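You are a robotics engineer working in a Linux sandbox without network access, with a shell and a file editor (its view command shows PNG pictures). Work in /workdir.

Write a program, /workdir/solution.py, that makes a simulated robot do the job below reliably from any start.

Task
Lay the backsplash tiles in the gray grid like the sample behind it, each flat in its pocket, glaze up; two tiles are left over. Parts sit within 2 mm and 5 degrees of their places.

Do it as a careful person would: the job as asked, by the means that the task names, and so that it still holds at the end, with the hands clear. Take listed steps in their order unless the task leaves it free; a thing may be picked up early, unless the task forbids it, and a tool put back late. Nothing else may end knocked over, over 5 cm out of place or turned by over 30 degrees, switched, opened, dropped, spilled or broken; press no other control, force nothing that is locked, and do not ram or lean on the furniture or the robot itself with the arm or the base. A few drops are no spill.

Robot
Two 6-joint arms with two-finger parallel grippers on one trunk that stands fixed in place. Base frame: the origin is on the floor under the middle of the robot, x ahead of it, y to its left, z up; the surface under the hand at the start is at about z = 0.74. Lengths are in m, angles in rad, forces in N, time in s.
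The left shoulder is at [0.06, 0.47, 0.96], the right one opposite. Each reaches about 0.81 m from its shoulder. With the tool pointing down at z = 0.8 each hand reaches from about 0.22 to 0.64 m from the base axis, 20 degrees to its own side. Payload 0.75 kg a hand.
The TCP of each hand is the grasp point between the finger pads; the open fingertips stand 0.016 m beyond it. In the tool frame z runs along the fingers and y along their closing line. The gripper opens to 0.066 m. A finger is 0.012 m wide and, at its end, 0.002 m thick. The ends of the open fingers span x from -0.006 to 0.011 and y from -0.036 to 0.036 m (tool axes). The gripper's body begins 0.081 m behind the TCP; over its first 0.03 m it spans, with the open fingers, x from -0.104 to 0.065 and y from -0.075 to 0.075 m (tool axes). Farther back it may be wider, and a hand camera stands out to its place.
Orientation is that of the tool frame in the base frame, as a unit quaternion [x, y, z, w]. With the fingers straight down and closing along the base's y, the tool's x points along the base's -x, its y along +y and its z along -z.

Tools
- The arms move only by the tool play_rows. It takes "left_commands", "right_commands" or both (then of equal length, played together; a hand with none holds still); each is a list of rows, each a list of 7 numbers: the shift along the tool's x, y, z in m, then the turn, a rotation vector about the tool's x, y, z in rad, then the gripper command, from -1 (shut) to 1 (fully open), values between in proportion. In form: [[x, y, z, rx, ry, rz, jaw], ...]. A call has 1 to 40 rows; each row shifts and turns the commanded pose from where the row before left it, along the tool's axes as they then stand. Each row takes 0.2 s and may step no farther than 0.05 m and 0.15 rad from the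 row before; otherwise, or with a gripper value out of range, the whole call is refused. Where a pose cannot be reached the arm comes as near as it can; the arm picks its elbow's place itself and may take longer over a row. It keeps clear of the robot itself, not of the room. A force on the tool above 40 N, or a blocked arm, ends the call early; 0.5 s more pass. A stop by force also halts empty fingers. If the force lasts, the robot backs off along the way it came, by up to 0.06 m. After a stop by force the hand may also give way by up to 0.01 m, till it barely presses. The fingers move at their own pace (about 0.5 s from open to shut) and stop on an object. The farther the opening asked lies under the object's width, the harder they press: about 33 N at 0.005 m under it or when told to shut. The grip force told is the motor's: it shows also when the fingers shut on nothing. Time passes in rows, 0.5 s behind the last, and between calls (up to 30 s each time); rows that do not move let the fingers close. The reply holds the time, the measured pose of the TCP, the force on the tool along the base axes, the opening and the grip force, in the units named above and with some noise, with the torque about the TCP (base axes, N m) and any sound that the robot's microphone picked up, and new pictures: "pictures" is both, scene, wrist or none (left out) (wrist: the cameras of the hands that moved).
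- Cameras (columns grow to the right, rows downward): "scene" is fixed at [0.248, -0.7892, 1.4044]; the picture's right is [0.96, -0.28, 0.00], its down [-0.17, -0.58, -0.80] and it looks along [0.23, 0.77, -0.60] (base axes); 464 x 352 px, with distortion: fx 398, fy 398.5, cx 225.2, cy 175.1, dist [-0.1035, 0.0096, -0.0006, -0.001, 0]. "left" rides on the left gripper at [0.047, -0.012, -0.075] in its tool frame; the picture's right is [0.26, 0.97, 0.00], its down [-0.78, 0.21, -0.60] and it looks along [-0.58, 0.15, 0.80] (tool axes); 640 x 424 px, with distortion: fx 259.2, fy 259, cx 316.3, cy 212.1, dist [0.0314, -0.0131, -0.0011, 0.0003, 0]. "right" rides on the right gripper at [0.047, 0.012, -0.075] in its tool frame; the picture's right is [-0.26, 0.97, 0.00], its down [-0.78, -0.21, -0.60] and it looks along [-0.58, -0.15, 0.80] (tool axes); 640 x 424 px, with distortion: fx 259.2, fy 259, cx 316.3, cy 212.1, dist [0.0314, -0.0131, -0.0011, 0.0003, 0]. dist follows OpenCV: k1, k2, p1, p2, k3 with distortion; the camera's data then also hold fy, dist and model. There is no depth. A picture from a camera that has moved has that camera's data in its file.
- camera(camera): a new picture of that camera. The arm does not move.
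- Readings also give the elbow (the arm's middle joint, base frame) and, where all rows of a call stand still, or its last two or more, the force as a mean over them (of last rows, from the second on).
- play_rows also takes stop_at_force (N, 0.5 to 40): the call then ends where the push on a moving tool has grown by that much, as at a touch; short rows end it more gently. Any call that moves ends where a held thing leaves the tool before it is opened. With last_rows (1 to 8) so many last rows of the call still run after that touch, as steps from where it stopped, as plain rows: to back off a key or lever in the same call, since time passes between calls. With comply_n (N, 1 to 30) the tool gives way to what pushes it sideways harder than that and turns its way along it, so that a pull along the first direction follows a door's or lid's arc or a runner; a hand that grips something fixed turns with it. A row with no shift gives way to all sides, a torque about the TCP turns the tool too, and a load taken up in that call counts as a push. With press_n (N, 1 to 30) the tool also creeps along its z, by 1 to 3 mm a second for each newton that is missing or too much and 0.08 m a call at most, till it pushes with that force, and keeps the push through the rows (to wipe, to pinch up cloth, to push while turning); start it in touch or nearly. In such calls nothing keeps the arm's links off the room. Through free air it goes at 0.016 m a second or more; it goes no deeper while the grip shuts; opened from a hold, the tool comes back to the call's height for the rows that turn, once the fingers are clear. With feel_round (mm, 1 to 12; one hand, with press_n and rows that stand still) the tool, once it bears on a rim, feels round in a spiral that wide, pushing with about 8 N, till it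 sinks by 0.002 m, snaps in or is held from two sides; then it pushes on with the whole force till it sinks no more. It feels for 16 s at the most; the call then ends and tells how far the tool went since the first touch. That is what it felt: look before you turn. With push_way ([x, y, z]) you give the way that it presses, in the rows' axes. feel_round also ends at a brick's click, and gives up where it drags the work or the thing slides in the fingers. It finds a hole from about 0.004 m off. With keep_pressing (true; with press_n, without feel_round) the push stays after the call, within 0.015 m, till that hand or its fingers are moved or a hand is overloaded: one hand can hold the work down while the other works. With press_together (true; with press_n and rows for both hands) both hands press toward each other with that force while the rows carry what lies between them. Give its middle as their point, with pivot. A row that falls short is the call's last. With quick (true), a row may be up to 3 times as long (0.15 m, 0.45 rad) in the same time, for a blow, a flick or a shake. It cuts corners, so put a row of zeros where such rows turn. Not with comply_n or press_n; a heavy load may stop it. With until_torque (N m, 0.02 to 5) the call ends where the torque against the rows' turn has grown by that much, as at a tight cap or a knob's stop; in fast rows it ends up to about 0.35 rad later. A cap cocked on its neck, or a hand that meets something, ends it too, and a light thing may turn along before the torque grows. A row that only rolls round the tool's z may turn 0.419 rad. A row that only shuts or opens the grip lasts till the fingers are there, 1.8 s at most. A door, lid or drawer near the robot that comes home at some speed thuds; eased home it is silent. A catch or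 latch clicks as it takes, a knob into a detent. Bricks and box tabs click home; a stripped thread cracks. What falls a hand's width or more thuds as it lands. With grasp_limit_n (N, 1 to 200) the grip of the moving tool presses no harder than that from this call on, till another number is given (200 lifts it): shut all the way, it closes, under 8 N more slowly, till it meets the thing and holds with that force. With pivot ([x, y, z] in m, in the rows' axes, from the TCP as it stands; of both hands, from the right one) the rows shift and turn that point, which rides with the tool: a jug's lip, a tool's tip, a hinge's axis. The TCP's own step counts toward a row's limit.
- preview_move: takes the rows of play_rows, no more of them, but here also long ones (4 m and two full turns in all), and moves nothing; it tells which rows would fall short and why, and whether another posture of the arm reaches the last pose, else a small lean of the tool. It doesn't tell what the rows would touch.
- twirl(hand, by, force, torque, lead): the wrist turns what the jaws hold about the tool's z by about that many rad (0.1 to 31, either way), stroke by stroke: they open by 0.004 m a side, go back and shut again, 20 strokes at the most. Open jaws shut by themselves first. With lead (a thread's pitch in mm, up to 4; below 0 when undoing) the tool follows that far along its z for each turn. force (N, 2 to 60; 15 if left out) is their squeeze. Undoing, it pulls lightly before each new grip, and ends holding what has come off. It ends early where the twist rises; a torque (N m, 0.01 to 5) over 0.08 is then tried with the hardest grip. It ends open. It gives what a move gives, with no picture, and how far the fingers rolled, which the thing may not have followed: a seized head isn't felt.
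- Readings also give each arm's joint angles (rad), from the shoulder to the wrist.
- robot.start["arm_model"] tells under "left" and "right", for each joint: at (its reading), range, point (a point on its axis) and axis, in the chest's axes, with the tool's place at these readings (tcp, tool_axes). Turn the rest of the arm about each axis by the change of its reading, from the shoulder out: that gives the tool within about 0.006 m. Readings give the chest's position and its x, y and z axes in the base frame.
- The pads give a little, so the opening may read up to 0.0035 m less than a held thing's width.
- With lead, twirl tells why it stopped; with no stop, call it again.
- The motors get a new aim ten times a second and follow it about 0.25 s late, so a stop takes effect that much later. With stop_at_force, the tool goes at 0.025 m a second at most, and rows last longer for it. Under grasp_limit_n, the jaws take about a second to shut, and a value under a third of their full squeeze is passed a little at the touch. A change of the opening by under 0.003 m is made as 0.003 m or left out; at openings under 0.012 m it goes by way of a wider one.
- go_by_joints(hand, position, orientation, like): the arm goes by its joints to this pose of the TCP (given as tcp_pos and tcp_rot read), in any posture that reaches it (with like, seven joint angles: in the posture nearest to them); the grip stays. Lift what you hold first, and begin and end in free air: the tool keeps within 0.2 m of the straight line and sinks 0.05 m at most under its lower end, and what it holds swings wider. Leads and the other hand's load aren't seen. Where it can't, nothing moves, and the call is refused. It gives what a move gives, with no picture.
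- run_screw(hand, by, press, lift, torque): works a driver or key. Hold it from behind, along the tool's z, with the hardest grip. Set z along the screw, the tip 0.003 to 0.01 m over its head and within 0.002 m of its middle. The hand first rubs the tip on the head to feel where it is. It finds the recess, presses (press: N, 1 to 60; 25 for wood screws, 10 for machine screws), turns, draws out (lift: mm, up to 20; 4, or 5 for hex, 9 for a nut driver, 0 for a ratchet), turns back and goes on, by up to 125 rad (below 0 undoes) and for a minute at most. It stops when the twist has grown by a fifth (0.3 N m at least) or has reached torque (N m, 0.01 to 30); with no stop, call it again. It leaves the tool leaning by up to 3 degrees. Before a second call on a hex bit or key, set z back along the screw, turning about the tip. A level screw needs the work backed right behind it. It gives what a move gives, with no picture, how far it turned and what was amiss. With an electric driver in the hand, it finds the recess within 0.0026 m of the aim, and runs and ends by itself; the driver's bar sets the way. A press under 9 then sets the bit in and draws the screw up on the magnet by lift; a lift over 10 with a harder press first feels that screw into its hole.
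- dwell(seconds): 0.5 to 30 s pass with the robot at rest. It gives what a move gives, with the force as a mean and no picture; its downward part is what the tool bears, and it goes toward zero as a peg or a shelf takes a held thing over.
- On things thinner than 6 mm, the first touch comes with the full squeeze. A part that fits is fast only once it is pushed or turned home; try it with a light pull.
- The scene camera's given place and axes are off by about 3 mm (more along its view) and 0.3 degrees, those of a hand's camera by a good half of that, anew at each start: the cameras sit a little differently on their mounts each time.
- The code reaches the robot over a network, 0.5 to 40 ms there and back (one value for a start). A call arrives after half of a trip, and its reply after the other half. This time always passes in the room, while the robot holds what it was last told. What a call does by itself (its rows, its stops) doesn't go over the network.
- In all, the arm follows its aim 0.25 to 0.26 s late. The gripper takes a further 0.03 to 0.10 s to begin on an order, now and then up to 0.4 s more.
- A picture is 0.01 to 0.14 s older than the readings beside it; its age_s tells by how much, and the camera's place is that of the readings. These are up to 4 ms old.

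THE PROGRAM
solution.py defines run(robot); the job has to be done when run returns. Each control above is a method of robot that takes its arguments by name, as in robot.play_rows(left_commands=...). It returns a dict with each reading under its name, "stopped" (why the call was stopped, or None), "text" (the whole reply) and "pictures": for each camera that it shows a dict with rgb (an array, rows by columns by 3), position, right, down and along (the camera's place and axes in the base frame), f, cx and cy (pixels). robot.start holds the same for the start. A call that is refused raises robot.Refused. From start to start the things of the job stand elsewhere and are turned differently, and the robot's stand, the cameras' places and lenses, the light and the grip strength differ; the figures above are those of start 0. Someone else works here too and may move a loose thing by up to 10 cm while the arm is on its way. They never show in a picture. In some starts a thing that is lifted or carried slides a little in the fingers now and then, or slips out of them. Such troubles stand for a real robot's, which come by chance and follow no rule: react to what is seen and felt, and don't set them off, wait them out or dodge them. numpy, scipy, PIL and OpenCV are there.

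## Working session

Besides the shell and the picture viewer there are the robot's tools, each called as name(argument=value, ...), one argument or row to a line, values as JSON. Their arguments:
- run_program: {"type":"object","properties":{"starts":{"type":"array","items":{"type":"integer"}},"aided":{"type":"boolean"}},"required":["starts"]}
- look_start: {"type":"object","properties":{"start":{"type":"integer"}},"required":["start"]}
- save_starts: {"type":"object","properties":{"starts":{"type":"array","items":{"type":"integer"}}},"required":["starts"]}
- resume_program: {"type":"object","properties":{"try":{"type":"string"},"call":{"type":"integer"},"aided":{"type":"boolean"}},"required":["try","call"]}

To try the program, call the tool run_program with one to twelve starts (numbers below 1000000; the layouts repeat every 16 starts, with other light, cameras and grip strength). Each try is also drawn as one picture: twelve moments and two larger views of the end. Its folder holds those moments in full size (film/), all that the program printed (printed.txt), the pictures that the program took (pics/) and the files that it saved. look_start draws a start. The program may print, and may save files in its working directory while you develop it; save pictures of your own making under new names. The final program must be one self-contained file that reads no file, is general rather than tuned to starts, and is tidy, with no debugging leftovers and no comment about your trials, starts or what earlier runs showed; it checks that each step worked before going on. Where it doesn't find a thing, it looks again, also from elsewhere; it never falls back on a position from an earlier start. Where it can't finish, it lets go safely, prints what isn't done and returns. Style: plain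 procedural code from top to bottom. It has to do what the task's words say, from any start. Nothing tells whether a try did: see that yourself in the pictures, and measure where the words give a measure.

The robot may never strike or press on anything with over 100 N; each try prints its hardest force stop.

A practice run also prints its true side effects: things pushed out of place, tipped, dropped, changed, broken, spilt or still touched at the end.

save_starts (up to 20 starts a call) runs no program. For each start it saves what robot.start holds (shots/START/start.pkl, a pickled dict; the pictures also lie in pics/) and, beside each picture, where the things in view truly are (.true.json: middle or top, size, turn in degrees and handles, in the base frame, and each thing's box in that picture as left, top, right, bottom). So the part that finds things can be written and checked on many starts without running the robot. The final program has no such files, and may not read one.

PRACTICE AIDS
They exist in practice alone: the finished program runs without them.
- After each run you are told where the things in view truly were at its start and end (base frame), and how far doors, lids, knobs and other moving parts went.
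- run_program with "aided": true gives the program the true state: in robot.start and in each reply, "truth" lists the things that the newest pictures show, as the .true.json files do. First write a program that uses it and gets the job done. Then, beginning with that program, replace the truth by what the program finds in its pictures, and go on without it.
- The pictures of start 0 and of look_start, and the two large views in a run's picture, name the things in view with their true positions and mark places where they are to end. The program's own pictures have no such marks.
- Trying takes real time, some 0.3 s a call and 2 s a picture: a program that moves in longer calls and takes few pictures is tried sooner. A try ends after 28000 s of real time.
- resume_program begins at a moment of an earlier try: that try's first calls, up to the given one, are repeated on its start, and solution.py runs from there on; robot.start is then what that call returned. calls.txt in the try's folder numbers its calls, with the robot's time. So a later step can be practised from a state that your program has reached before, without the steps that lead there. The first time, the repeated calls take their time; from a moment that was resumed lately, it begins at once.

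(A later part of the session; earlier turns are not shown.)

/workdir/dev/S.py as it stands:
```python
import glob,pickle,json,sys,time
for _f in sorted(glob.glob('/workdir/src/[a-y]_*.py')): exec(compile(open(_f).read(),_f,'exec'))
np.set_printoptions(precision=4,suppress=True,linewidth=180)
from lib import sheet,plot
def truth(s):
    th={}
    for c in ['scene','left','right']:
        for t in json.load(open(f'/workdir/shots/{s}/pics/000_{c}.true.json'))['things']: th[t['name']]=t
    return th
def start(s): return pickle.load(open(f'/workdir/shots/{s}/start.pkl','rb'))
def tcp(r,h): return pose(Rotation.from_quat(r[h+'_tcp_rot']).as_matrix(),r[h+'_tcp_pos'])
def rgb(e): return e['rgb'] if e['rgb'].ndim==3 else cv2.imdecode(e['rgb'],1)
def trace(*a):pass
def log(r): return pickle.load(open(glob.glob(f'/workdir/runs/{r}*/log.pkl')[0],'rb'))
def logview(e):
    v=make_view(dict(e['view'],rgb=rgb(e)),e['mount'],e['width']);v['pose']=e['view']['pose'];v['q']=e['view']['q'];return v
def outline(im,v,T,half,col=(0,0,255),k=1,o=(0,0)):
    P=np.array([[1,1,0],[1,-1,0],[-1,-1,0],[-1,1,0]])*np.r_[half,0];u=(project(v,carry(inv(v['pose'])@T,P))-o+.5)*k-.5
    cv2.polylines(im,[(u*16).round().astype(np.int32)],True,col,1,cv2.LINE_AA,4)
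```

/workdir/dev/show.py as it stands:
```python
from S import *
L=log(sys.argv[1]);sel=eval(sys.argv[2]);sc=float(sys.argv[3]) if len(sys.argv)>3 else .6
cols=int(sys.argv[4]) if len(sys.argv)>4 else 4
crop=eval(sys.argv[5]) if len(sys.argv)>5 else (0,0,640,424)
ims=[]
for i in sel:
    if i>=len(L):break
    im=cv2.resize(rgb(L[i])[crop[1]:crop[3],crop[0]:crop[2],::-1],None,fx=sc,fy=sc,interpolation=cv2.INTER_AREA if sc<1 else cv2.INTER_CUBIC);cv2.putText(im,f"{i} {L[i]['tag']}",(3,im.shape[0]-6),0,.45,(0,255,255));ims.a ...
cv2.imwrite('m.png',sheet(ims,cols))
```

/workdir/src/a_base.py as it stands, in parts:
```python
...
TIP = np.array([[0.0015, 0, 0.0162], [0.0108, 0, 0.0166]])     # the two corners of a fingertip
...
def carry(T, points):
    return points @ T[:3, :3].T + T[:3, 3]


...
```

run_program(
  starts=[9,4],
  aided=true,
)

```text
start 9: the program ran to its end; ended at 2070 s after 1328 calls; force stops 0; side effects: none; picture: runs/013_start9/film.png
truly, at the start (base frame, m): laying grid middle [0.461, -0.065, 0.748], turned -99.0 degrees; large cream tile middle [0.445, -0.261, 0.746], turned 0.0 degrees; short brown tile middle [0.426, 0.292, 0.746], turned 33.0 degrees; square teal tile middle [0.418, 0.125, 0.746], turned -61.0 degrees; short black tile middle [0.567, -0.36, 0.746], turned -64.0 degrees; square white tile middle [0.512, 0.115, 0.746], turned -92.0 degrees; short white tile middle [0.484, -0.389, 0.746], turned -59.0 degrees; square black tile middle [0.56, -0.248, 0.746], turned -84.0 degrees; short teal tile middle [0.522, 0.211, 0.746], turned 2.0 degrees; small yellow tile middle [0.373, 0.212, 0.746], turned -78.0 degrees; long brown tile middle [0.639, -0.303, 0.746], turned -121.0 degrees; small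 teal tile middle [0.41, -0.353, 0.746], turned -78.0 degrees; small cream tile middle [0.582, 0.282, 0.746], turned -110.0 degrees; mosaic sample middle [0.714, -0.075, 0.817], turned -83.0 degrees; small white tile middle [0.59, 0.225, 0.746], turned -90.0 degrees; square brown tile middle [0.615, 0.14, 0.746], turned -90.0 degrees
truly, at the end (base frame, m): laying grid middle [0.463, -0.066, 0.748], turned -98.0 degrees; large cream tile middle [0.502, -0.001, 0.758], turned -98.0 degrees; short brown tile middle [0.493, -0.057, 0.758], turned -8.0 degrees; square teal tile middle [0.488, -0.097, 0.758], turned -98.0 degrees; short black tile middle [0.495, -0.151, 0.774], turned -97.0 degrees; square white tile middle [0.485, -0.161, 0.762], turned 117.0 degrees; short white tile middle [0.449, 0.035, 0.758], turned -8.0 degrees; square black tile middle [0.443, -0.007, 0.758], turned -98.0 degrees; short teal tile middle [0.45, -0.065, 0.758], turned -98.0 degrees; small yellow tile middle [0.44, -0.133, 0.758], turned 82.0 degrees; long brown tile middle [0.42, -0.074, 0.758], turned -98.0 degrees; small teal tile middle [0.412, -0.13, 0.758], turned -98.0 degrees; small cream tile middle [0.376, 0.053, 0.746], turned 89.0 degrees; scrap tray middle [0.47, -0.51, 0.751], turned -90.0 degrees; small white tile middle [0.59, 0.225, 0.746], turned -90.0 degrees; square brown tile middle [0.615, 0.14, 0.746], turned -90.0 degrees
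None 14 12
The right arm was stopped: stopped in row 5 (right hand): the held thing left the tool; the commanded pose is now the measured one
calls 1328 pics 231 real 1106 cpu 231

start 4: the program ran to its end; ended at 1469 s after 942 calls; force stops 0; side effects: none; picture: runs/013_start4/film.png
truly, at the start (base frame, m): laying grid middle [0.585, -0.106, 0.748], turned -91.0 degrees; large cream tile middle [0.474, -0.295, 0.746], turned 11.0 degrees; short brown tile middle [0.446, 0.138, 0.746], turned 3.0 degrees; square teal tile middle [0.434, -0.043, 0.746], turned -89.0 degrees; short black tile middle [0.603, -0.322, 0.746], turned -97.0 degrees; square white tile middle [0.633, 0.092, 0.746], turned -90.0 degrees; short white tile middle [0.521, -0.455, 0.746], turned -31.0 degrees; square black tile middle [0.69, -0.3, 0.746], turned -87.0 degrees; short teal tile middle [0.533, 0.092, 0.746], turned 1.0 degrees; small yellow tile middle [0.472, 0.081, 0.746], turned -68.0 degrees; long brown tile middle [0.697, -0.389, 0.746], turned -118.0 degrees; small teal tile middle [0.506, -0.396, 0.746], turned -124.0 degrees; small cream tile middle [0.538, 0.18, 0.746], turned -101.0 degrees; mosaic sample middle [0.762, -0.107, 0.817], turned -80.0 degrees
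truly, at the end (base frame, m): laying grid middle [0.534, -0.132, 0.748], turned -85.0 degrees; large cream tile middle [0.553, -0.035, 0.762], turned -79.0 degrees; short brown tile middle [0.56, -0.115, 0.758], turned 5.0 degrees; square teal tile middle [0.564, -0.157, 0.758], turned -85.0 degrees; short black tile middle [0.584, -0.211, 0.76], turned -85.0 degrees; square white tile middle [0.541, -0.215, 0.758], turned -85.0 degrees; short white tile middle [0.499, -0.017, 0.761], turned 66.0 degrees; square black tile middle [0.5, -0.079, 0.758], turned 5.0 degrees; short teal tile middle [0.52, -0.133, 0.758], turned -85.0 degrees; small yellow tile middle [0.524, -0.175, 0.758], turned -85.0 degrees; long brown tile middle [0.494, -0.15, 0.758], turned -85.0 degrees; small teal tile middle [0.498, -0.205, 0.758], turned -85.0 degrees; small cream tile middle [0.501, -0.233, 0.758], turned -175.0 degrees; scrap tray middle [0.57, -0.56, 0.751], turned -90.0 degrees
None 14 12
calls 942 pics 167 real 659 cpu 122
```

```bash
cd /workdir; grep -v "travel\|study" runs/013_start9/trace.txt | cut -c1-190 | head -150
```

```text
[31 p10] calibrated [1.17 0.72 1.21 1.62 2.57 2.03 2.12 1.6  1.6  1.39] [-0.67 -0.23 -0.38  5.16 -1.88  0.09] [ 0.76  0.09  0.86 -1.21 -0.68 -1.2 ]
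[64 p19] calibrated [1.74 1.24 1.4  1.68 2.44 2.37 2.39 1.99 1.9  2.13 1.24 2.28 2.29 1.38 2.48 2.22 1.35 2.75] [-1.05 -0.19  0.09  0.64  0.51 -1.11] [ 0.59  0.77 -0.73 -5.39  0.63 -0.07]
[68 p20] rivals 11 [-0.04  0.02] [[-0.3567290113930102, -0.0005507134261185819], [-0.5572261269050356, 0.09008900659119468]] ['small white tile', 'small cream tile']
[68 p20] match 0 [-0.49  0.07  0.23] [-0.41  0.06  0.31] 0.11 [ 0.45 -0.25] large cream tile
[68 p20] match 1 [-1.13 -0.21 -0.17] [-0.96 -0.11  0.  ] 0.26 [0.43 0.3 ] short brown tile
[68 p20] match 2 [ 0.33  0.61 -0.06] [0.35 0.66 0.03] 0.11 [0.42 0.13] square teal tile
[68 p20] match 3 [-0.29 -0.04 -0.32] [-0.29 -0.03 -0.14] 0.18 [ 0.57 -0.35] short black tile
[68 p20] match 4 [-0.36  0.01  0.34] [-0.37 -0.    0.26] 0.07 [0.51 0.12] square white tile
[68 p20] match 5 [-0.36  0.01  0.31] [-0.34  0.01  0.31] 0.02 [ 0.49 -0.38] short white tile
[68 p20] match 6 [-0.24 -0.04 -0.55] [-0.28 -0.03 -0.27] 0.28 [ 0.57 -0.24] square black tile
[68 p20] match 7 [ 0.41  0.68 -0.1 ] [0.29 0.59 0.05] 0.21 [0.52 0.22] short teal tile
[68 p20] match 8 [-1.34  0.69  0.1 ] [-1.16  0.67  0.16] 0.19 [0.38 0.22] small yellow tile
[68 p20] match 9 [-1.19 -0.2  -0.16] [-0.95 -0.1   0.04] 0.33 [ 0.65 -0.29] long brown tile
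[68 p20] match 10 [ 0.43  0.71 -0.09] [0.1  0.41 0.11] 0.49 [ 0.42 -0.34] small teal tile
[68 p20] match 11 [-0.45  0.06  0.27] [-0.37 -0.    0.22] -0.01 [0.58 0.29] small cream tile
[68 p20] ===== small yellow tile ('left', array([0.01, 0.01]), (0.0), (0.0), False)
[71 p21] first True 1.0 [1. 1. 1. 1.] [-0.08 -0.07  0.89  0.49  0.56 -1.19]
[73 p22] second 1.0 [1. 1. 1. 1.] [-0.03 -0.44  0.74  0.84  0.21 -1.22]
[75 p22] settled 1 [ 0.13 -0.71 -0.85  1.69 -0.02 -2.89]
[76 p22] down [-0.02 -1.33 -0.07  0.13  0.24 -5.26]
[78 p22] shut 0.0235 28.5 [ 0.32 -1.29 -0.05 -0.05 -1.75 -5.29]
[81 p23] held 1.0 [1.   0.   1.   0.14] [-1.36  0.08  0.12  0.24  0.11  2.84]
[85 p23] set down [  5.25  -6.35 -22.74 -29.02 -13.02   3.07]
[88 p24] held 1.0 [1.   0.   1.   0.29] [-1.34  0.04  0.16  0.19 -0.31  2.7 ]
[92 p24] set down [ -1.69   0.27 -25.54   5.6    9.73  -7.6 ]
[95 p25] held 1.0 [1.   0.14 1.   0.29] [-1.15  0.08 -0.61  0.05 -0.94  0.96]
[99 p25] set down [-2.32  0.69 -1.67  2.37  7.39  4.45]
[101 p25] ===== small yellow tile ('right', array([0.01, 0.01]), (0.0), (0.0), True)
[107 p26] first True 1.0 [1. 1. 1. 1.] [ 3.58 -1.07  1.51  0.15 -0.7  -0.18]
[109 p27] second 0.88 [1.  1.  1.  0.5] [ 2.64 -0.47 -0.74  0.54 -0.78 -3.11]
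[111 p27] settled 1 [-0.26  0.34 -0.38  4.15 11.13  7.05]
[113 p27] down [-0.01  0.56  0.77  7.08 10.85  8.14]
[115 p27] shut 0.0235 28.1 [-0.3   0.81  0.95  8.51 12.17  8.56]
[118 p28] held 1.0 [1.   0.14 1.   0.14] [ 0.87 -0.03  1.21  0.13 -0.25 -0.76]
[118 p28] grid 26 164 0.96 [-0.08  0.1   0.19  0.27 -1.52 -2.26]
[120 p28] settled 1 [-0.96  0.38  0.65  3.43 -0.83 -4.18]
[122 p28] settled 1 [-0.54 -0.01 -0.26 -3.37  1.13 -9.29]
[123 p29] held 1.0 [1.   0.14 1.   0.14] [ 0.76 -0.05  1.32 -0.13  0.67 -1.52]
[123 p29] grid 12 148 0.94 [-0.22  0.04  0.21  0.17 -0.19  0.16]
[123 p29] settled 0 [-0.23 -0.01 -0.16 -3.27  0.4  -8.37]
[126 p29] blocked [ -2.55   0.1   -4.06  -9.46  -4.32 -11.32] ('TRUE', array([-2.3,  0. ,  4. ]), (0.0), 1)
[128 p29] released 0 0.0305 [ -2.81  -0.21  -4.56 -12.99  -5.6  -15.34] ('TRUE', array([-1.3,  0.2,  2. ]), (1.0), 10)
[132 p30] grid 26 267 0.94 [ 0.42  0.02  0.18  0.36 -0.67  0.09]
[135 p31] grid 26 466 0.94 [-0.11  0.02  0.51  0.29 -2.35  1.8 ]
[135 p31] seat 0.62 [1.   0.57 0.5  0.43] [-1.24 -0.17  0.27 -0.27 -0.03  7.2 ] [0.28 0.27 0.28 0.27] ('TRUE', array([-1.3,  0.2,  2. ]), (1.0), 10)
[135 p31] seat 1.0 [1. 1. 1. 1.] [ -0.97  -0.06   2.9   13.59 175.23  15.65] [4.89 5.26 0.53 0.91] ('TRUE', array([-1.3,  0.2,  2. ]), (1.0), 10)
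[135 p31] wipe 2 1 [-3.11 -2.86  1.51  0.62  4.22  4.69 -0.08  1.65]
[138 p32] grid 26 281 0.95 [-0.24  0.08  0.37  0.52 -0.29  1.25]
[141 p32] wipe from [ 1.03 -0.99 -0.21 -6.22 -6.65  4.69]
[142 p32] wipe to [-3.35 -0.92 -2.94  4.4   3.76 -3.55]
[145 p33] grid 26 257 0.94 [ 2.91 -0.36  0.31  0.31 -1.23 -1.18]
[148 p34] grid 26 471 0.92 [ 0.38 -0.01  0.46  0.17 -2.03  1.21]
[148 p34] seat 0.71 [0.79 0.57 0.64 0.86] [-0.53  0.74 -0.15  0.11 -0.1  -0.7 ] [-0.15 -0.15 -0.15 -0.15] ('TRUE', array([32.2, -0.6, -0. ]), (0.0), 180)
[148 p34] seat 0.79 [0.86 0.79 0.86 0.64] [ -3.08   2.93  -3.28 -23.81 -55.69   6.4 ] [-3.68 -4.28 -2.29 -2.89] ('TRUE', array([32.2, -0.6, -0. ]), (0.0), 180)
[148 p34] good True ('TRUE', array([32.2, -0.6, -0. ]), (0.0), 180)
[148 p34] ===== short teal tile ('left', array([0.03, 0.01]), (0.1), (0.4), True)
[154 p35] first True 1.0 [1. 1. 1. 1.] [ 0.91 -0.    1.06  1.15  0.97  0.24]
[156 p36] second 1.0 [1. 1. 1. 1.] [ 1.12  0.04  1.4   2.2   0.74 -0.59]
[158 p36] settled 1 [ 0.55  0.8  -0.76 -0.99 -7.49  0.22]
[159 p36] down [  1.41   0.83   1.19   0.48 -13.8    2.67]
[161 p36] shut 0.0235 27.8 [  1.7    0.38   1.19  -1.01 -13.79   0.24]
[165 p37] held 1.0 [1.  0.5 1.  0.7] [-0.65 -0.11 -0.12  0.04  0.38 -0.28]
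[165 p37] grid 26 204 0.96 [ 0.14  0.33 -0.02  0.89  4.71 -0.  ]
[170 p37] unsettled [-0.19 -0.69 -2.43  6.11  4.22 -1.21]
[172 p37] settled 1 [-0.34 -0.77 -2.12 -0.84  4.94 -3.06]
[173 p38] held 1.0 [1.  0.5 1.  0.7] [-0.63 -0.09 -0.07  0.03  4.39  3.45]
[173 p38] grid 12 204 0.96 [0.13 0.25 0.16 0.73 0.22 0.72]
[178 p38] settled 5 [-0.27 -0.34  1.09  0.09 -0.15 -0.29]
[181 p38] blocked [-1.37 -1.94 -4.24 -7.64  4.95 -6.57] ('TRUE', array([0.7, 3. , 4. ]), (0.0), 1)
[184 p38] settled 2 [ 0.16  0.07  0.28 -0.07  1.16 -6.22]
[185 p39] held 0.96 [1.  0.4 1.  0.7] [-0.65 -0.1  -0.02  0.03  3.3   1.73]
[185 p39] grid 12 198 0.97 [-0.14 -0.49 -0.14  0.19  0.34 -0.77]
[187 p39] settled 2 [ 0.12 -0.19 -0.1  -3.48  1.31  4.15]
[190 p39] blocked [-0.36 -1.58 -4.37 -5.02 -0.53  5.12] ('TRUE', array([-0.1,  1.8,  4. ]), (0.0), 0)
[191 p39] settled 0 [ 0.86  0.03  2.33  1.2  -1.41 -2.19]
[192 p40] held 1.0 [1.  0.5 1.  0.7] [-0.64 -0.03 -0.19 -0.59  0.56  0.47]
[192 p40] grid 12 193 0.95 [ 0.15  0.1  -0.08  0.23  0.16 -0.12]
[201 p40] settled 9 [-0.17 -0.4  -1.37 -7.25 12.34 -3.11]
[204 p40] blocked [-0.68 -1.19 -4.48  2.23 10.11 -5.21] ('TRUE', array([0.9, 2. , 4. ]), (0.0), 0)
[206 p40] released 0 0.0305 [-1.32 -2.25 -4.1  -5.35 13.89 -5.55] ('TRUE', array([1., 1., 2.]), (0.0), 10)
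[210 p41] grid 26 290 0.94 [-0.2   0.12  0.11  2.47  5.17  0.05]
[213 p42] grid 26 222 0.88 [ 0.43 -0.2   0.44  0.47  2.14  0.88]
[213 p42] seat 0.58 [0.29 0.35 0.36 1.  ] [ 0.73  0.55  0.03  0.14 -0.41  0.86] [0.02 0.02 0.04 0.04] ('TRUE', array([1., 1., 2.]), (0.0), 10)
[213 p42] seat 0.97 [1.   0.85 0.64 1.  ] [  0.68   0.36   1.91 177.55   7.06   3.69] [-0.12  4.3  -0.47  3.94] ('TRUE', array([1., 1., 2.]), (0.0), 10)
[213 p42] wipe 1 1 [ 1.79  0.54  3.51  3.63 -0.61  0.79 -2.87 -2.54]
[218 p43] grid 26 132 0.92 [-0.55  0.06  0.37  1.54 -1.02 -1.01]
[222 p43] wipe from [-0.35  2.95 -0.37 10.89 -4.33  1.9 ]
[223 p43] wipe to [ 0.17  0.37 -0.86  4.27 -0.43  2.45]
[228 p44] grid 26 313 0.94 [ 0.11  0.03 -0.04  1.47  4.76  0.87]
[231 p45] grid 26 222 0.89 [ 0.41 -0.05  0.03 -0.3   1.53  0.16]
[231 p45] seat 0.97 [1.   0.85 0.57 1.  ] [ 0.27 -0.44 -0.1  -0.46  0.18 -4.91] [-0.09 -0.1  -0.1  -0.11] ('TRUE', array([ 0.4, -1.1, -0. ]), (0.0), 0)
[231 p45] seat 1.0 [1.   0.95 0.57 1.  ] [  0.28  -0.35  -0.33 -30.44  -0.31  -6.55] [ 0.04 -0.72  0.06 -0.7 ] ('TRUE', array([ 0.4, -1.1, -0. ]), (0.0), 0)
[231 p45] good True ('TRUE', array([ 0.4, -1.1, -0. ]), (0.0), 0)
[231 p45] ===== small teal tile ('right', array([0.01, 0.01]), (0.0), (0.0), True)
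[237 p46] first True 1.0 [1. 1. 1. 1.] [ 0.96 -4.44  0.79 -0.19  0.53  1.21]
[239 p47] second 0.93 [1.   0.79 1.   0.93] [ 1.86 -4.87  2.87 -0.39  1.05 -3.66]
[240 p47] settled 0 [ 0.24 -0.06  0.46 -0.9  -2.04 -4.26]
[241 p47] down [ 0.61  0.89  0.5   3.03 -3.65 -5.53]
[243 p47] shut 0.0235 28.2 [ 1.1   1.19  0.74  5.22 -5.73 -7.09]
[246 p48] held 0.94 [1.   0.   1.   0.14] [-0.1   0.08  0.35 -0.38  0.5  -0.32]
[246 p48] grid 26 170 0.85 [-0.64 -0.2   0.38 -0.44  1.65 -2.92]
[247 p48] settled 0 [-0.36  0.9  -0.33  3.2  -2.18  9.03]
[251 p48] unsettled [ 0.37  1.47 -0.39  2.93 -1.51  4.25]
[252 p49] held 0.75 [0.86 0.14 0.71 0.  ] [-0.02 -0.1  -0.44 -0.04 -0.3   0.14]
[252 p49] grid 12 144 0.83 [ 0.05  0.12  0.03  0.48  0.5  -0.58]
[256 p49] settled 4 [ 0.37 -0.2   0.18  0.49 -5.14 -5.59]
[258 p49] landed [ 0.4   0.56 -1.56  7.16 -6.52 -5.78] ('TRUE', array([ 0.5, -0.5, -0. ]), (0.0), 1)
[260 p49] released 0 0.0305 [ 0.53  0.54 -1.56  7.2  -8.39 -5.82] ('TRUE', array([ 0.5, -0.5, -0. ]), (0.0), 0)
[264 p50] grid 26 217 0.86 [-0.07 -0.15  0.07  0.63  2.28  0.26]
[267 p51] grid 26 281 0.89 [0.51 0.26 0.38 1.08 2.87 0.27]
[267 p51] seat 1.0 [1. 1. 1. 1.] [ 0.45 -0.27  0.73  0.09 -0.13 -1.37] [0.73 0.73 0.73 0.73] ('TRUE', array([ 0.5, -0.5, -0. ]), (0.0), 0)
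[267 p51] seat 1.0 [1. 1. 1. 1.] [ 0.55 -0.18  1.31  6.13 -3.38 -3.06] [1.19 1.35 1.28 1.43] ('TRUE', array([ 0.5, -0.5, -0. ]), (0.0), 0)
[267 p51] good True ('TRUE', array([ 0.5, -0.5, -0. ]), (0.0), 0)
[267 p51] ===== short brown tile ('left', array([0.03, 0.01]), (1.5), (1.7), True)
[274 p52] first True 1.0 [1. 1. 1. 1.] [-0.35  0.05  0.92  0.43  0.23  1.56]
[276 p53] second 0.9 [1.   0.65 1.   1.  ] [-0.32 -0.25  0.71  0.73 -1.57  4.45]
[277 p53] settled 0 [ 0.88 -0.08  0.46 -0.99 -4.27  2.08]
[278 p53] down [ 1.29 -1.28  1.01 -4.59 -7.25 -3.04]
[280 p53] shut 0.0235 27.9 [ 1.18 -1.19  0.87 -4.63 -5.21 -1.05]
[283 p54] held 0.96 [1.  0.4 1.  0.6] [-0.46 -0.24  0.06 -0.22 -1.61 -3.95]
[283 p54] grid 26 207 0.96 [-0.43  0.26  0.15  2.91  1.05  3.92]
[286 p54] settled 2 [ 0.07 -0.44 -1.28 -0.77 -9.09 -0.33]
[288 p54] settled 1 [ 0.19 -0.08 -1.23  3.21 -6.76 -7.55]
[289 p55] held 1.0 [1.  0.5 1.  0.6] [-0.54 -0.27  0.22  0.34 -3.75 -3.8 ]
[289 p55] grid 12 204 0.97 [ 0.33 -0.15  0.01  0.85  0.79  0.29]
[290 p55] settled 1 [  0.23  -0.16   1.05  -0.54 -10.32  -6.63]
[293 p55] landed [ 0.72  0.69 -1.18  0.11 -9.54 -2.25] ('TRUE', array([-0.4, -0.9,  1. ]), (0.0), 1)
[295 p55] released 0 0.0305 [ 0.64  1.21 -1.48  2.65 -9.93 -3.68] ('TRUE', array([-0.4, -0.9, -0. ]), (0.0), 0)
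[299 p56] grid 26 289 0.95 [ 0.07 -0.04  0.2   3.22  1.54  0.16]
[302 p57] grid 26 243 0.87 [-0.35  0.3   0.92  0.94  0.32  1.58]
[302 p57] seat 0.94 [1.   1.   1.   0.71] [-0.53 -0.34  0.28 -0.24  0.85 -1.87] [0.29 0.28 0.27 0.26] ('TRUE', array([-0.4, -0.9, -0. ]), (0.0), 0)
[302 p57] seat 1.0 [1. 1. 1. 1.] [ -0.55  -0.32   0.67 -17.72  43.16  -5.07] [ 1.68  0.74  0.61 -0.34] ('TRUE', array([-0.4, -0.9, -0. ]), (0.0), 0)
[302 p57] good True ('TRUE', array([-0.4, -0.9, -0. ]), (0.0), 0)
[302 p57] ===== long brown tile ('right', array([0.04, 0.01]), (0.0), (0.8), True)
[308 p58] first True 1.0 [1. 1. 1. 1.] [-3.23 -3.03  1.97 -0.08 -0.24 -3.39]
[310 p59] second 0.68 [1.  0.5 1.  0.5] [-3.6  -2.29  1.33 -0.02  3.26 -5.12]
[312 p59] settled 1 [-0.27 -0.67 -0.1  -7.56  2.01 -1.79]
[314 p59] down [-0.43 -0.76 -0.28 -7.14  1.78 -3.3 ]
[316 p59] shut 0.0236 28.3 [ 0.37 -1.05  0.09 -9.15 -1.53 -3.89]
[319 p60] held 0.97 [1.   0.77 1.   0.62] [-0.09  0.09  0.58  0.75 -0.39 -3.51]
[319 p60] grid 26 128 0.88 [-0.4  -0.45  0.43 -0.15 -2.   -4.87]
[320 p60] settled 0 [-0.87 -0.15 -1.49  3.03  0.02 -4.68]
[322 p60] settled 1 [ 0.84 -0.28  1.45  2.71 -5.71 -1.86]
[323 p61] held 0.91 [1.   0.62 1.   0.62] [-0.11  0.02  0.52  0.43  0.2  -3.4 ]
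[323 p61] grid 12 117 0.85 [ 0.06 -0.07 -0.3   1.04 -0.51  0.2 ]
[329 p61] settled 6 [ 0.38 -0.    0.54  3.56 -4.03 -2.89]
[332 p61] landed [-0.79  0.87 -2.78  3.86 -1.69 -2.29] ('TRUE', array([-0.4,  0.6,  3. ]), (0.0), 1)
[334 p61] released 1 0.0266 [-1.22  0.08 -3.11  2.38 -0.42 -2.56] ('TRUE', array([-0.2, -0.4, -0. ]), (0.0), 0)
[338 p62] grid 26 180 0.88 [-0.42  0.93  0.2  -0.01 -1.74  2.86]
[341 p63] grid 26 395 0.86 [ 0.11  0.41  0.1   0.95 -2.94  0.64]
```

View /workdir/runs/013_start9/film.png

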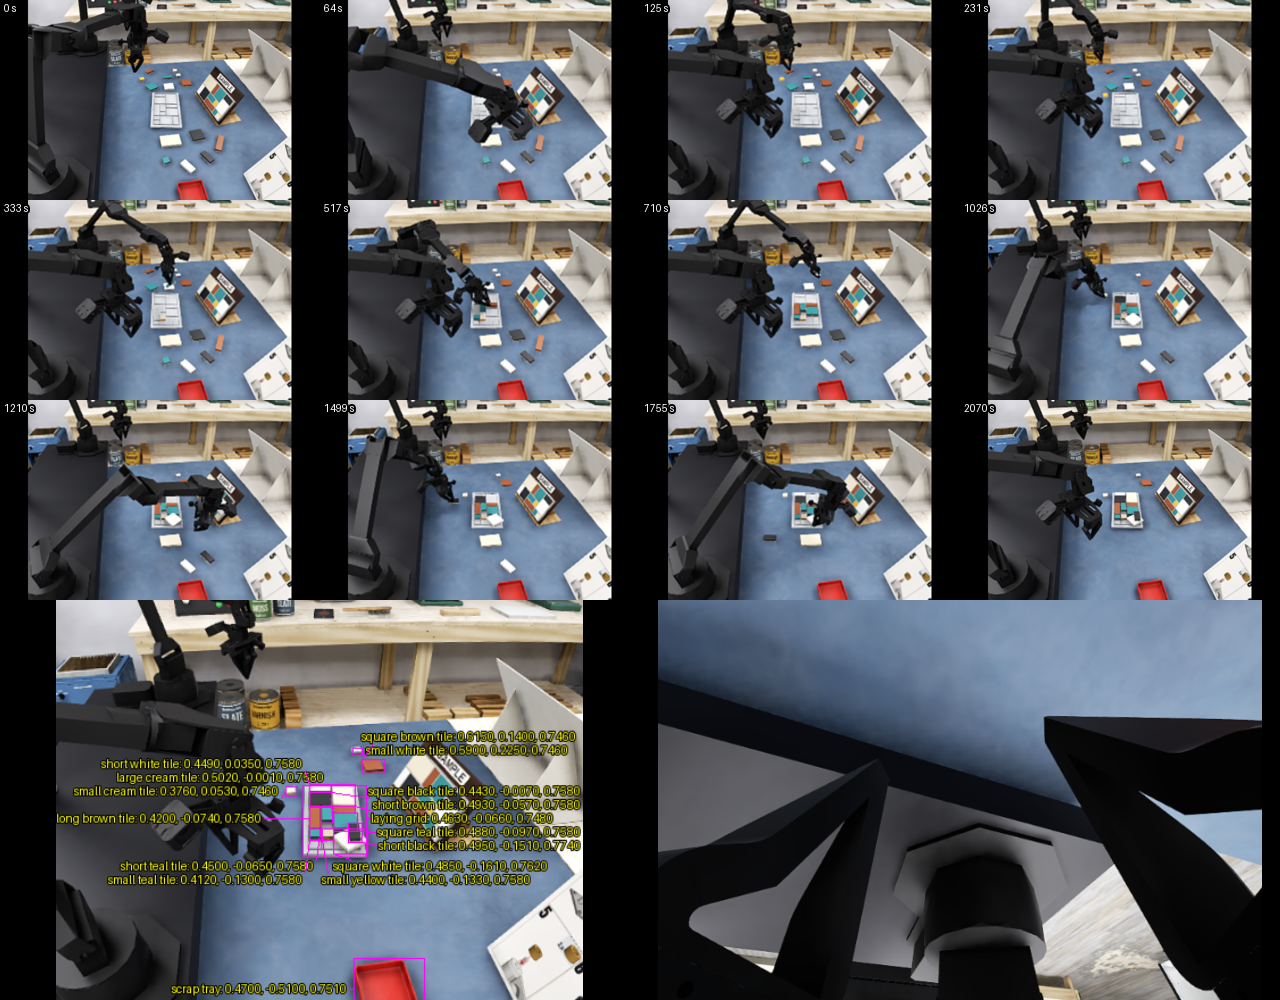

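```bash
cd /workdir; cat > dev/calls.py <<'EOF'
from S import *
C=pickle.load(open(glob.glob(f'/workdir/runs/{sys.argv[1]}*/calls.pkl')[0],'rb'));a,b=int(sys.argv[2]),int(sys.argv[3])
np.set_printoptions(precision=1,suppress=True,linewidth=220,formatter={'float':lambda x:'%6.1f'%x})
last={}
for c in C:
    p=last.get(c['hand']);last[c['hand']]=c
    if a<=c['n']<=b and p:
        tip=carry(c['tool'],TIP[0]);d=tip-carry(p['tool'],TIP[0])
        print(c['n'],c['hand'][0],'%-18s'%'/'.join(c['fn'])[:18],'%2d'%c['rows'],'tip',tip*1000,'d',d*1000,'lag',(c['q']-c['aim']-c['sag'])*1000,'dq',np.clip((c['q']-p['q'])*1000,-999,999),'F',np.array(c['force']),c['stopped'] or '')
EOF
cd dev; python calls.py 013_start9 78 101; python calls.py 013_start9 170 206; sed -n 80,100p ../runs/013_start9/calls.txt | cut -c1-300
```

```text
78 l set_opening/take    4 tip [ 373.6  217.5  748.8] d [  -0.1   -0.0    0.1] lag [   0.6   -0.2   -0.4    7.3    1.2   -5.1] dq [   0.2   -0.4    0.3    0.2    0.2   -0.0] F [   1.3   -1.6   -0.2] 
79 l follow/travel      13 tip [ 316.7   30.7  791.2] d [ -56.9 -186.8   42.4] lag [   2.1   -8.1   11.8   -0.7   -7.1    1.4] dq [ 331.4  156.0 -522.3  275.9  332.2 -257.4] F [  -2.0    4.1   -1.1] 
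82 l follow/set_down     5 tip [ 316.3   30.6  772.2] d [  -0.5   -0.1  -19.0] lag [   5.3  -57.4   17.2   28.2   36.5  -36.0] dq [   0.4   40.8   -2.3  -12.5  -28.4   16.0] F [  -2.0    5.8    2.2] 
83 l sink/set_down       3 tip [ 314.1   36.1  770.9] d [  -2.2    5.5   -1.3] lag [   1.4  -50.8    2.6   13.6   26.0  -14.4] dq [   0.7    0.6    1.7    9.6   23.5  -12.2] F [   2.2   -3.7    0.1] 
84 l sink/set_down       3 tip [ 313.9   36.3  770.8] d [  -0.1    0.2   -0.1] lag [  -0.0  -67.7    1.1    6.6    2.2   -4.5] dq [  -0.7   -0.4    0.5    2.6   -0.3   -2.3] F [   1.2   -3.6    0.4] 
85 l sink/set_down       2 tip [ 313.9   36.4  770.7] d [  -0.0    0.1   -0.1] lag [   0.6  -67.1    1.2    3.8    2.1   -1.9] dq [  -0.1   -0.0    0.5   -0.2   -0.4    0.2] F [   0.6   -3.2    0.8] 
86 l follow/travel       9 tip [ 321.3   -4.6  820.8] d [   7.3  -41.0   50.1] lag [   0.6  -64.2    9.7    5.0   10.7  -10.8] dq [  17.4  -15.0 -160.3   32.9   95.5  -42.8] F [  -1.2    1.5   -0.3] 
89 l follow/set_down     5 tip [ 321.1   -0.2  773.9] d [  -0.2    4.3  -46.8] lag [   1.3  -56.7   14.0   10.6   36.4  -13.1] dq [   0.6   94.1   -3.2  -28.5  -43.2   48.9] F [  -1.5    2.5    1.9] 
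90 l sink/set_down       3 tip [ 321.1   -0.5  773.7] d [   0.0   -0.2   -0.2] lag [   0.5  -55.2    2.1    3.6    1.2   -1.9] dq [  -0.1   -0.1    1.1   -0.3   -2.8    0.9] F [  -0.6    0.5    2.4] 
91 l sink/set_down       3 tip [ 321.1   -0.4  773.5] d [  -0.0    0.1   -0.2] lag [   0.6  -73.3    1.5    3.7    3.4   -2.4] dq [  -0.1    0.1    0.6   -0.3   -0.6    0.4] F [  -1.1    0.2    1.9] 
92 l sink/set_down       2 tip [ 321.0   -0.3  773.4] d [  -0.1    0.0   -0.1] lag [   0.4  -71.9   -1.7    7.0    7.2   -5.8] dq [  -0.2    1.2   -2.7    3.1    3.2   -3.1] F [   0.7    0.4    2.0] 
93 l follow/travel       9 tip [ 383.9   50.6  816.0] d [  63.0   51.0   42.5] lag [  -0.9  -47.9  -10.1   14.3    4.8  -14.1] dq [-166.0 -159.8  145.1   16.3  -97.0 -160.7] F [   2.8   -5.3   -0.6] 
96 l follow/set_down     5 tip [ 380.9   59.7  751.7] d [  -3.0    9.1  -64.3] lag [  -1.4  -13.4    1.1   -0.4   -1.4   -0.8] dq [  -0.2  125.6   13.6  -59.8  -76.7   76.3] F [  -0.6    1.4    2.6] 
97 l sink/set_down       2 tip [ 381.0   59.5  750.3] d [   0.0   -0.2   -1.4] lag [   0.7  -19.4    0.6    1.0   -0.0   -1.1] dq [   0.1    3.3   -0.8   -1.5   -2.5    0.2] F [  -3.2    4.8    6.2] 
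98 l sink/set_down       2 tip [ 381.1   59.4  750.3] d [   0.1   -0.1   -0.0] lag [   0.6  -22.2    0.6    2.7    2.8   -1.7] dq [  -0.1    0.3   -0.7    0.2    0.3   -0.4] F [  -2.7    5.2    6.9] 
99 l sink/set_down       2 tip [ 381.4   59.2  750.3] d [   0.3   -0.2    0.0] lag [   0.9  -24.9    0.9   -0.5    1.9   -0.8] dq [   0.2    0.5   -0.4   -3.0   -0.6    0.5] F [  -3.6    3.4    8.8] 
100 l relax/let_go        1 tip [ 381.5   59.0  750.4] d [   0.1   -0.2    0.1] lag [   1.3   -1.5    1.1   -0.6    2.6    1.6] dq [   0.7    0.3   -0.3   -3.0    0.1    2.9] F [   1.0   -2.5    1.3] 
101 l set_opening/let_go  3 tip [ 381.5   58.3  750.4] d [   0.0   -0.8    0.0] lag [   1.1   -1.6    1.9   -0.1   -2.1    0.1] dq [  -0.2   -0.3    0.7    0.5   -4.7   -1.5] F [   0.6   -1.5    0.3] 
170 l settle/lay          2 tip [ 454.6  -57.6  777.3] d [  -0.2    0.9   -3.5] lag [   1.1   -0.5  -20.1   -7.8   13.5   12.4] dq [  -0.0   -0.2   11.4   -0.8   -9.3   -0.8] F [   2.1   -1.6    1.1] 
171 l follow/lay          3 tip [ 456.0  -56.7  763.4] d [   1.4    0.9  -13.9] lag [  -4.2  -12.9  -16.5   -6.0    7.9    6.9] dq [   2.3   20.4    2.4  -12.8  -24.7   -9.4] F [  -1.3    1.6    3.0] 
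172 l settle/lay          2 tip [ 455.6  -58.9  767.5] d [  -0.3   -2.2    4.1] lag [   0.4   15.8   -9.9   -5.2    5.0    1.3] dq [  -0.8   -1.3   -7.5   11.6    4.8    4.9] F [  10.0  -10.2   -3.9] 
174 l settle/lay          2 tip [ 454.8  -58.7  766.7] d [  -0.9    0.2   -0.8] lag [   1.6  -17.4   -2.3   -5.8    3.6    7.4] dq [   0.4    1.1    0.1    0.8    2.4   -8.3] F [  -3.9    3.6    2.4] 
175 l settle/lay          2 tip [ 455.6  -58.3  763.5] d [   0.8    0.3   -3.2] lag [   0.6    6.6   -6.3    3.2    3.0   -2.5] dq [  -0.6    7.1   -3.9   -1.7   -3.6    1.6] F [   8.4  -10.0   -1.3] 
176 l settle/lay          2 tip [ 458.1  -62.5  777.4] d [   2.4   -4.2   13.9] lag [   1.9   15.2  -38.4   -8.4   19.1    7.7] dq [   0.7   -3.4  -35.9   -0.8   22.0    4.7] F [   5.4   -6.4   -1.8] 
177 l settle/lay          2 tip [ 455.5  -58.2  763.5] d [  -2.5    4.3  -13.9] lag [   0.8    3.0  -15.1   -2.3    2.9    1.2] dq [  -0.3    3.5   35.3   -0.9  -20.9   -9.2] F [   5.7   -7.0    1.6] 
178 l settle/lay          2 tip [ 454.8  -58.3  764.4] d [  -0.7   -0.1    0.9] lag [   1.1   11.9    9.3   -4.3   -3.0   -5.1] dq [  -0.1   -6.8   11.6    4.5   -4.9    2.4] F [  -0.1   -0.2   -3.4] 
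179 l sink/lay            5 tip [ 454.8  -58.4  763.4] d [  -0.0   -0.2   -1.0] lag [   1.5  -28.0   18.7    2.3  -12.7   -4.2] dq [   0.3   -8.1   21.0    3.6  -18.3   -5.5] F [  -3.8    5.1    3.5] 
180 l sink/lay            2 tip [ 455.1  -58.6  763.1] d [   0.3   -0.2   -0.3] lag [   1.8  -21.2   -7.6   -4.7    7.1    5.4] dq [   0.6    2.9   -5.3   -3.3    1.6    4.1] F [   3.8   -3.7    6.3] 
181 l sink/lay            2 tip [ 455.8  -59.2  763.2] d [   0.7   -0.5    0.1] lag [   1.0  -23.7   -1.4   -0.3    0.6    1.0] dq [  -0.2   -0.2    0.9    1.0   -4.9   -0.3] F [   3.1   -3.8    4.8] 
182 l follow/lay          3 tip [ 455.9  -60.1  765.9] d [   0.2   -0.9    2.6] lag [   1.7  -14.4    7.9    0.9   -4.8   -3.3] dq [  -0.3    5.0  -18.5    0.8   14.1   -2.7] F [   4.9   -4.4   -0.5] 
183 l settle/lay          2 tip [ 455.6  -58.8  763.4] d [  -0.3    1.2   -2.4] lag [   1.6   -4.8   11.8    4.2  -15.5   -9.0] dq [   0.4   -3.6   14.1   -3.2   -8.7   -0.5] F [   8.7  -10.6   -1.7] 
184 l settle/lay          2 tip [ 454.6  -58.0  765.2] d [  -1.0    0.8    1.8] lag [   0.5   12.3    2.4    1.3   -2.7   -2.0] dq [  -0.7   -5.5    4.6    2.1    6.2    7.3] F [   9.2   -9.8   -4.1] 
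186 l settle/lay          2 tip [ 453.2  -57.6  765.3] d [  -1.4    0.4    0.1] lag [   1.8   -2.9   -0.5   -6.4    2.7    1.8] dq [   0.6   -1.4    1.8    0.7    5.1   -8.9] F [  -4.2    5.2   -0.5] 
187 l settle/lay          2 tip [ 454.5  -58.0  765.4] d [   1.3   -0.4    0.1] lag [   0.8    1.3   -8.1    3.0   11.3   -8.3] dq [  -0.4    2.8   -5.8   -1.9   -1.3    0.5] F [  -0.1    0.5   -0.3] 
188 l sink/lay            3 tip [ 454.8  -57.7  763.3] d [   0.3    0.3   -2.1] lag [   0.6  -14.8   -8.6   -2.0    6.5    0.7] dq [  -0.6    6.4   -6.3   -0.7    1.9    1.5] F [  -8.1    8.7    3.3] 
189 l sink/lay            2 tip [ 454.9  -57.7  763.2] d [   0.1   -0.1   -0.1] lag [   1.1  -17.8   -6.7   -1.4    7.2   -3.0] dq [  -0.1    2.4   -4.4   -0.0    2.5   -2.2] F [  -8.7    9.7    5.0] 
190 l sink/lay            2 tip [ 455.1  -57.9  763.2] d [   0.2   -0.2   -0.0] lag [   1.8  -22.5   -0.1   -3.1    1.2   -0.5] dq [   0.6   -1.1    2.2   -1.8   -3.5    0.3] F [  -1.0    1.1    4.4] 
191 l follow/lay          3 tip [ 453.9  -56.7  763.0] d [  -1.2    1.3   -0.2] lag [   0.5    7.7    3.5    0.1  -10.7   -9.1] dq [  -0.2  -11.1   22.8    2.8   -8.3    3.8] F [   9.4  -11.5   -2.8] 
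193 l settle/lay          2 tip [ 455.0  -58.8  767.0] d [   1.1   -2.2    3.9] lag [   1.5   15.0  -10.8   -7.9   12.4    3.5] dq [   0.3   -1.1   -8.5    2.8    0.2   -3.3] F [   3.6   -4.7   -2.6] 
194 l settle/lay          2 tip [ 453.7  -56.7  763.0] d [  -1.2    2.1   -3.9] lag [   0.6  -10.9   -7.0    1.1    7.8   -1.2] dq [  -0.6    7.5   -4.7   -3.0   10.3    8.0] F [  -7.6    7.2    1.5] 
195 l settle/lay          2 tip [ 455.6  -59.9  767.9] d [   1.9   -3.2    4.9] lag [   1.6   11.6   -3.7   -5.1    3.4    1.5] dq [   0.4   -5.3   -1.4    5.3  -10.6   -7.0] F [   6.1   -7.4   -3.7] 
196 l settle/lay          2 tip [ 455.0  -57.8  763.1] d [  -0.6    2.1   -4.8] lag [   1.1  -15.0    7.3    1.5   -8.7   -4.4] dq [  -0.1    1.9    9.6   -4.3   -4.2    3.0] F [   6.5   -6.5    3.3] 
197 l settle/lay          2 tip [ 454.2  -57.5  764.3] d [  -0.8    0.3    1.2] lag [   1.6   15.3   -4.7  -10.1    2.2    5.0] dq [   0.4   -1.2   -2.4   -1.2    7.6    0.0] F [   8.3  -10.4   -4.8] 
198 l settle/lay          2 tip [ 455.7  -58.8  765.3] d [   1.4   -1.3    1.0] lag [   0.3   -6.8   11.1   -3.4  -10.3   -5.0] dq [  -0.9   -6.5   13.4    6.8  -19.1   -9.8] F [   5.9   -6.9   -2.0] 
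199 l settle/lay          2 tip [ 453.3  -57.2  761.0] d [  -2.3    1.6   -4.2] lag [   1.7    1.8    5.8   -5.9   -5.8   -4.1] dq [   0.5    2.1    8.1    1.1    1.6    3.0] F [   5.4   -6.6   -2.1] 
200 l settle/lay          2 tip [ 452.9  -56.7  762.5] d [  -0.4    0.4    1.5] lag [   1.2   16.7   -0.1   -2.3    4.6    0.9] dq [   0.0   -3.8    2.1   -0.9    3.9    0.1] F [   0.8   -1.9   -3.8] 
201 l settle/lay          2 tip [ 454.9  -58.6  766.8] d [   2.1   -1.9    4.2] lag [   1.4   14.8   -6.5   -7.6    4.3    2.5] dq [   0.2   -4.0   -4.2   -1.1   -4.7    0.9] F [   7.5   -8.4   -3.7] 
202 l sink/lay            4 tip [ 454.3  -57.7  763.5] d [  -0.6    0.9   -3.2] lag [   1.0   -8.0  -19.5   -5.5   14.9    3.3] dq [  -0.2   12.8  -17.2   -3.3   14.0    4.7] F [  -8.0    9.2    1.6] 
203 l sink/lay            2 tip [ 454.7  -58.1  763.1] d [   0.3   -0.3   -0.5] lag [   0.7  -18.0   -0.6    0.6   -3.5    0.0] dq [  -0.5    0.5    1.7    2.9   -4.4    1.4] F [   6.8   -5.4    5.6] 
204 l sink/lay            2 tip [ 454.7  -58.3  763.4] d [   0.1   -0.2    0.3] lag [   0.7  -19.5   -6.5   -0.5    3.6   -1.6] dq [  -0.5    1.8   -4.2    1.8    2.7   -0.2] F [  -7.6    8.7    4.0] 
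205 l relax/let_go        1 tip [ 454.7  -58.3  763.4] d [  -0.1   -0.0    0.0] lag [   1.3   -3.3    5.2   -1.2   -4.8   -3.5] dq [   0.1   -3.5    7.5    1.1   -5.7   -2.1] F [   9.6  -10.2   -0.3] 
206 l set_opening/let_go  3 tip [ 455.6  -59.0  763.0] d [   1.0   -0.7   -0.4] lag [   1.5   -1.4    5.5   -1.6  -11.7   -6.3] dq [   0.2    1.2   -0.1   -0.4   -7.0   -2.8] F [   5.5   -5.3    0.0] 
80 201.9 s go_by_joints
81 202.0 s camera
82 202.9 s play_rows
83 204.1 s play_rows
84 204.8 s play_rows
85 205.7 s play_rows
86 208.2 s play_rows
87 208.9 s go_by_joints
88 209.0 s camera
89 210.0 s play_rows
90 210.7 s play_rows
91 211.4 s play_rows
92 212.3 s play_rows
93 214.7 s play_rows
94 215.5 s go_by_joints
95 215.6 s camera
96 217.2 s play_rows
97 218.1 s play_rows
98 219.0 s play_rows
99 219.9 s play_rows
100 220.7 s play_rows
```

```bash
cd /workdir/dev; python show.py 013_start9 "[22,23,24,25,28,29,30,31,32,33,34,37]" .6 4
```

```text
(no output)
```

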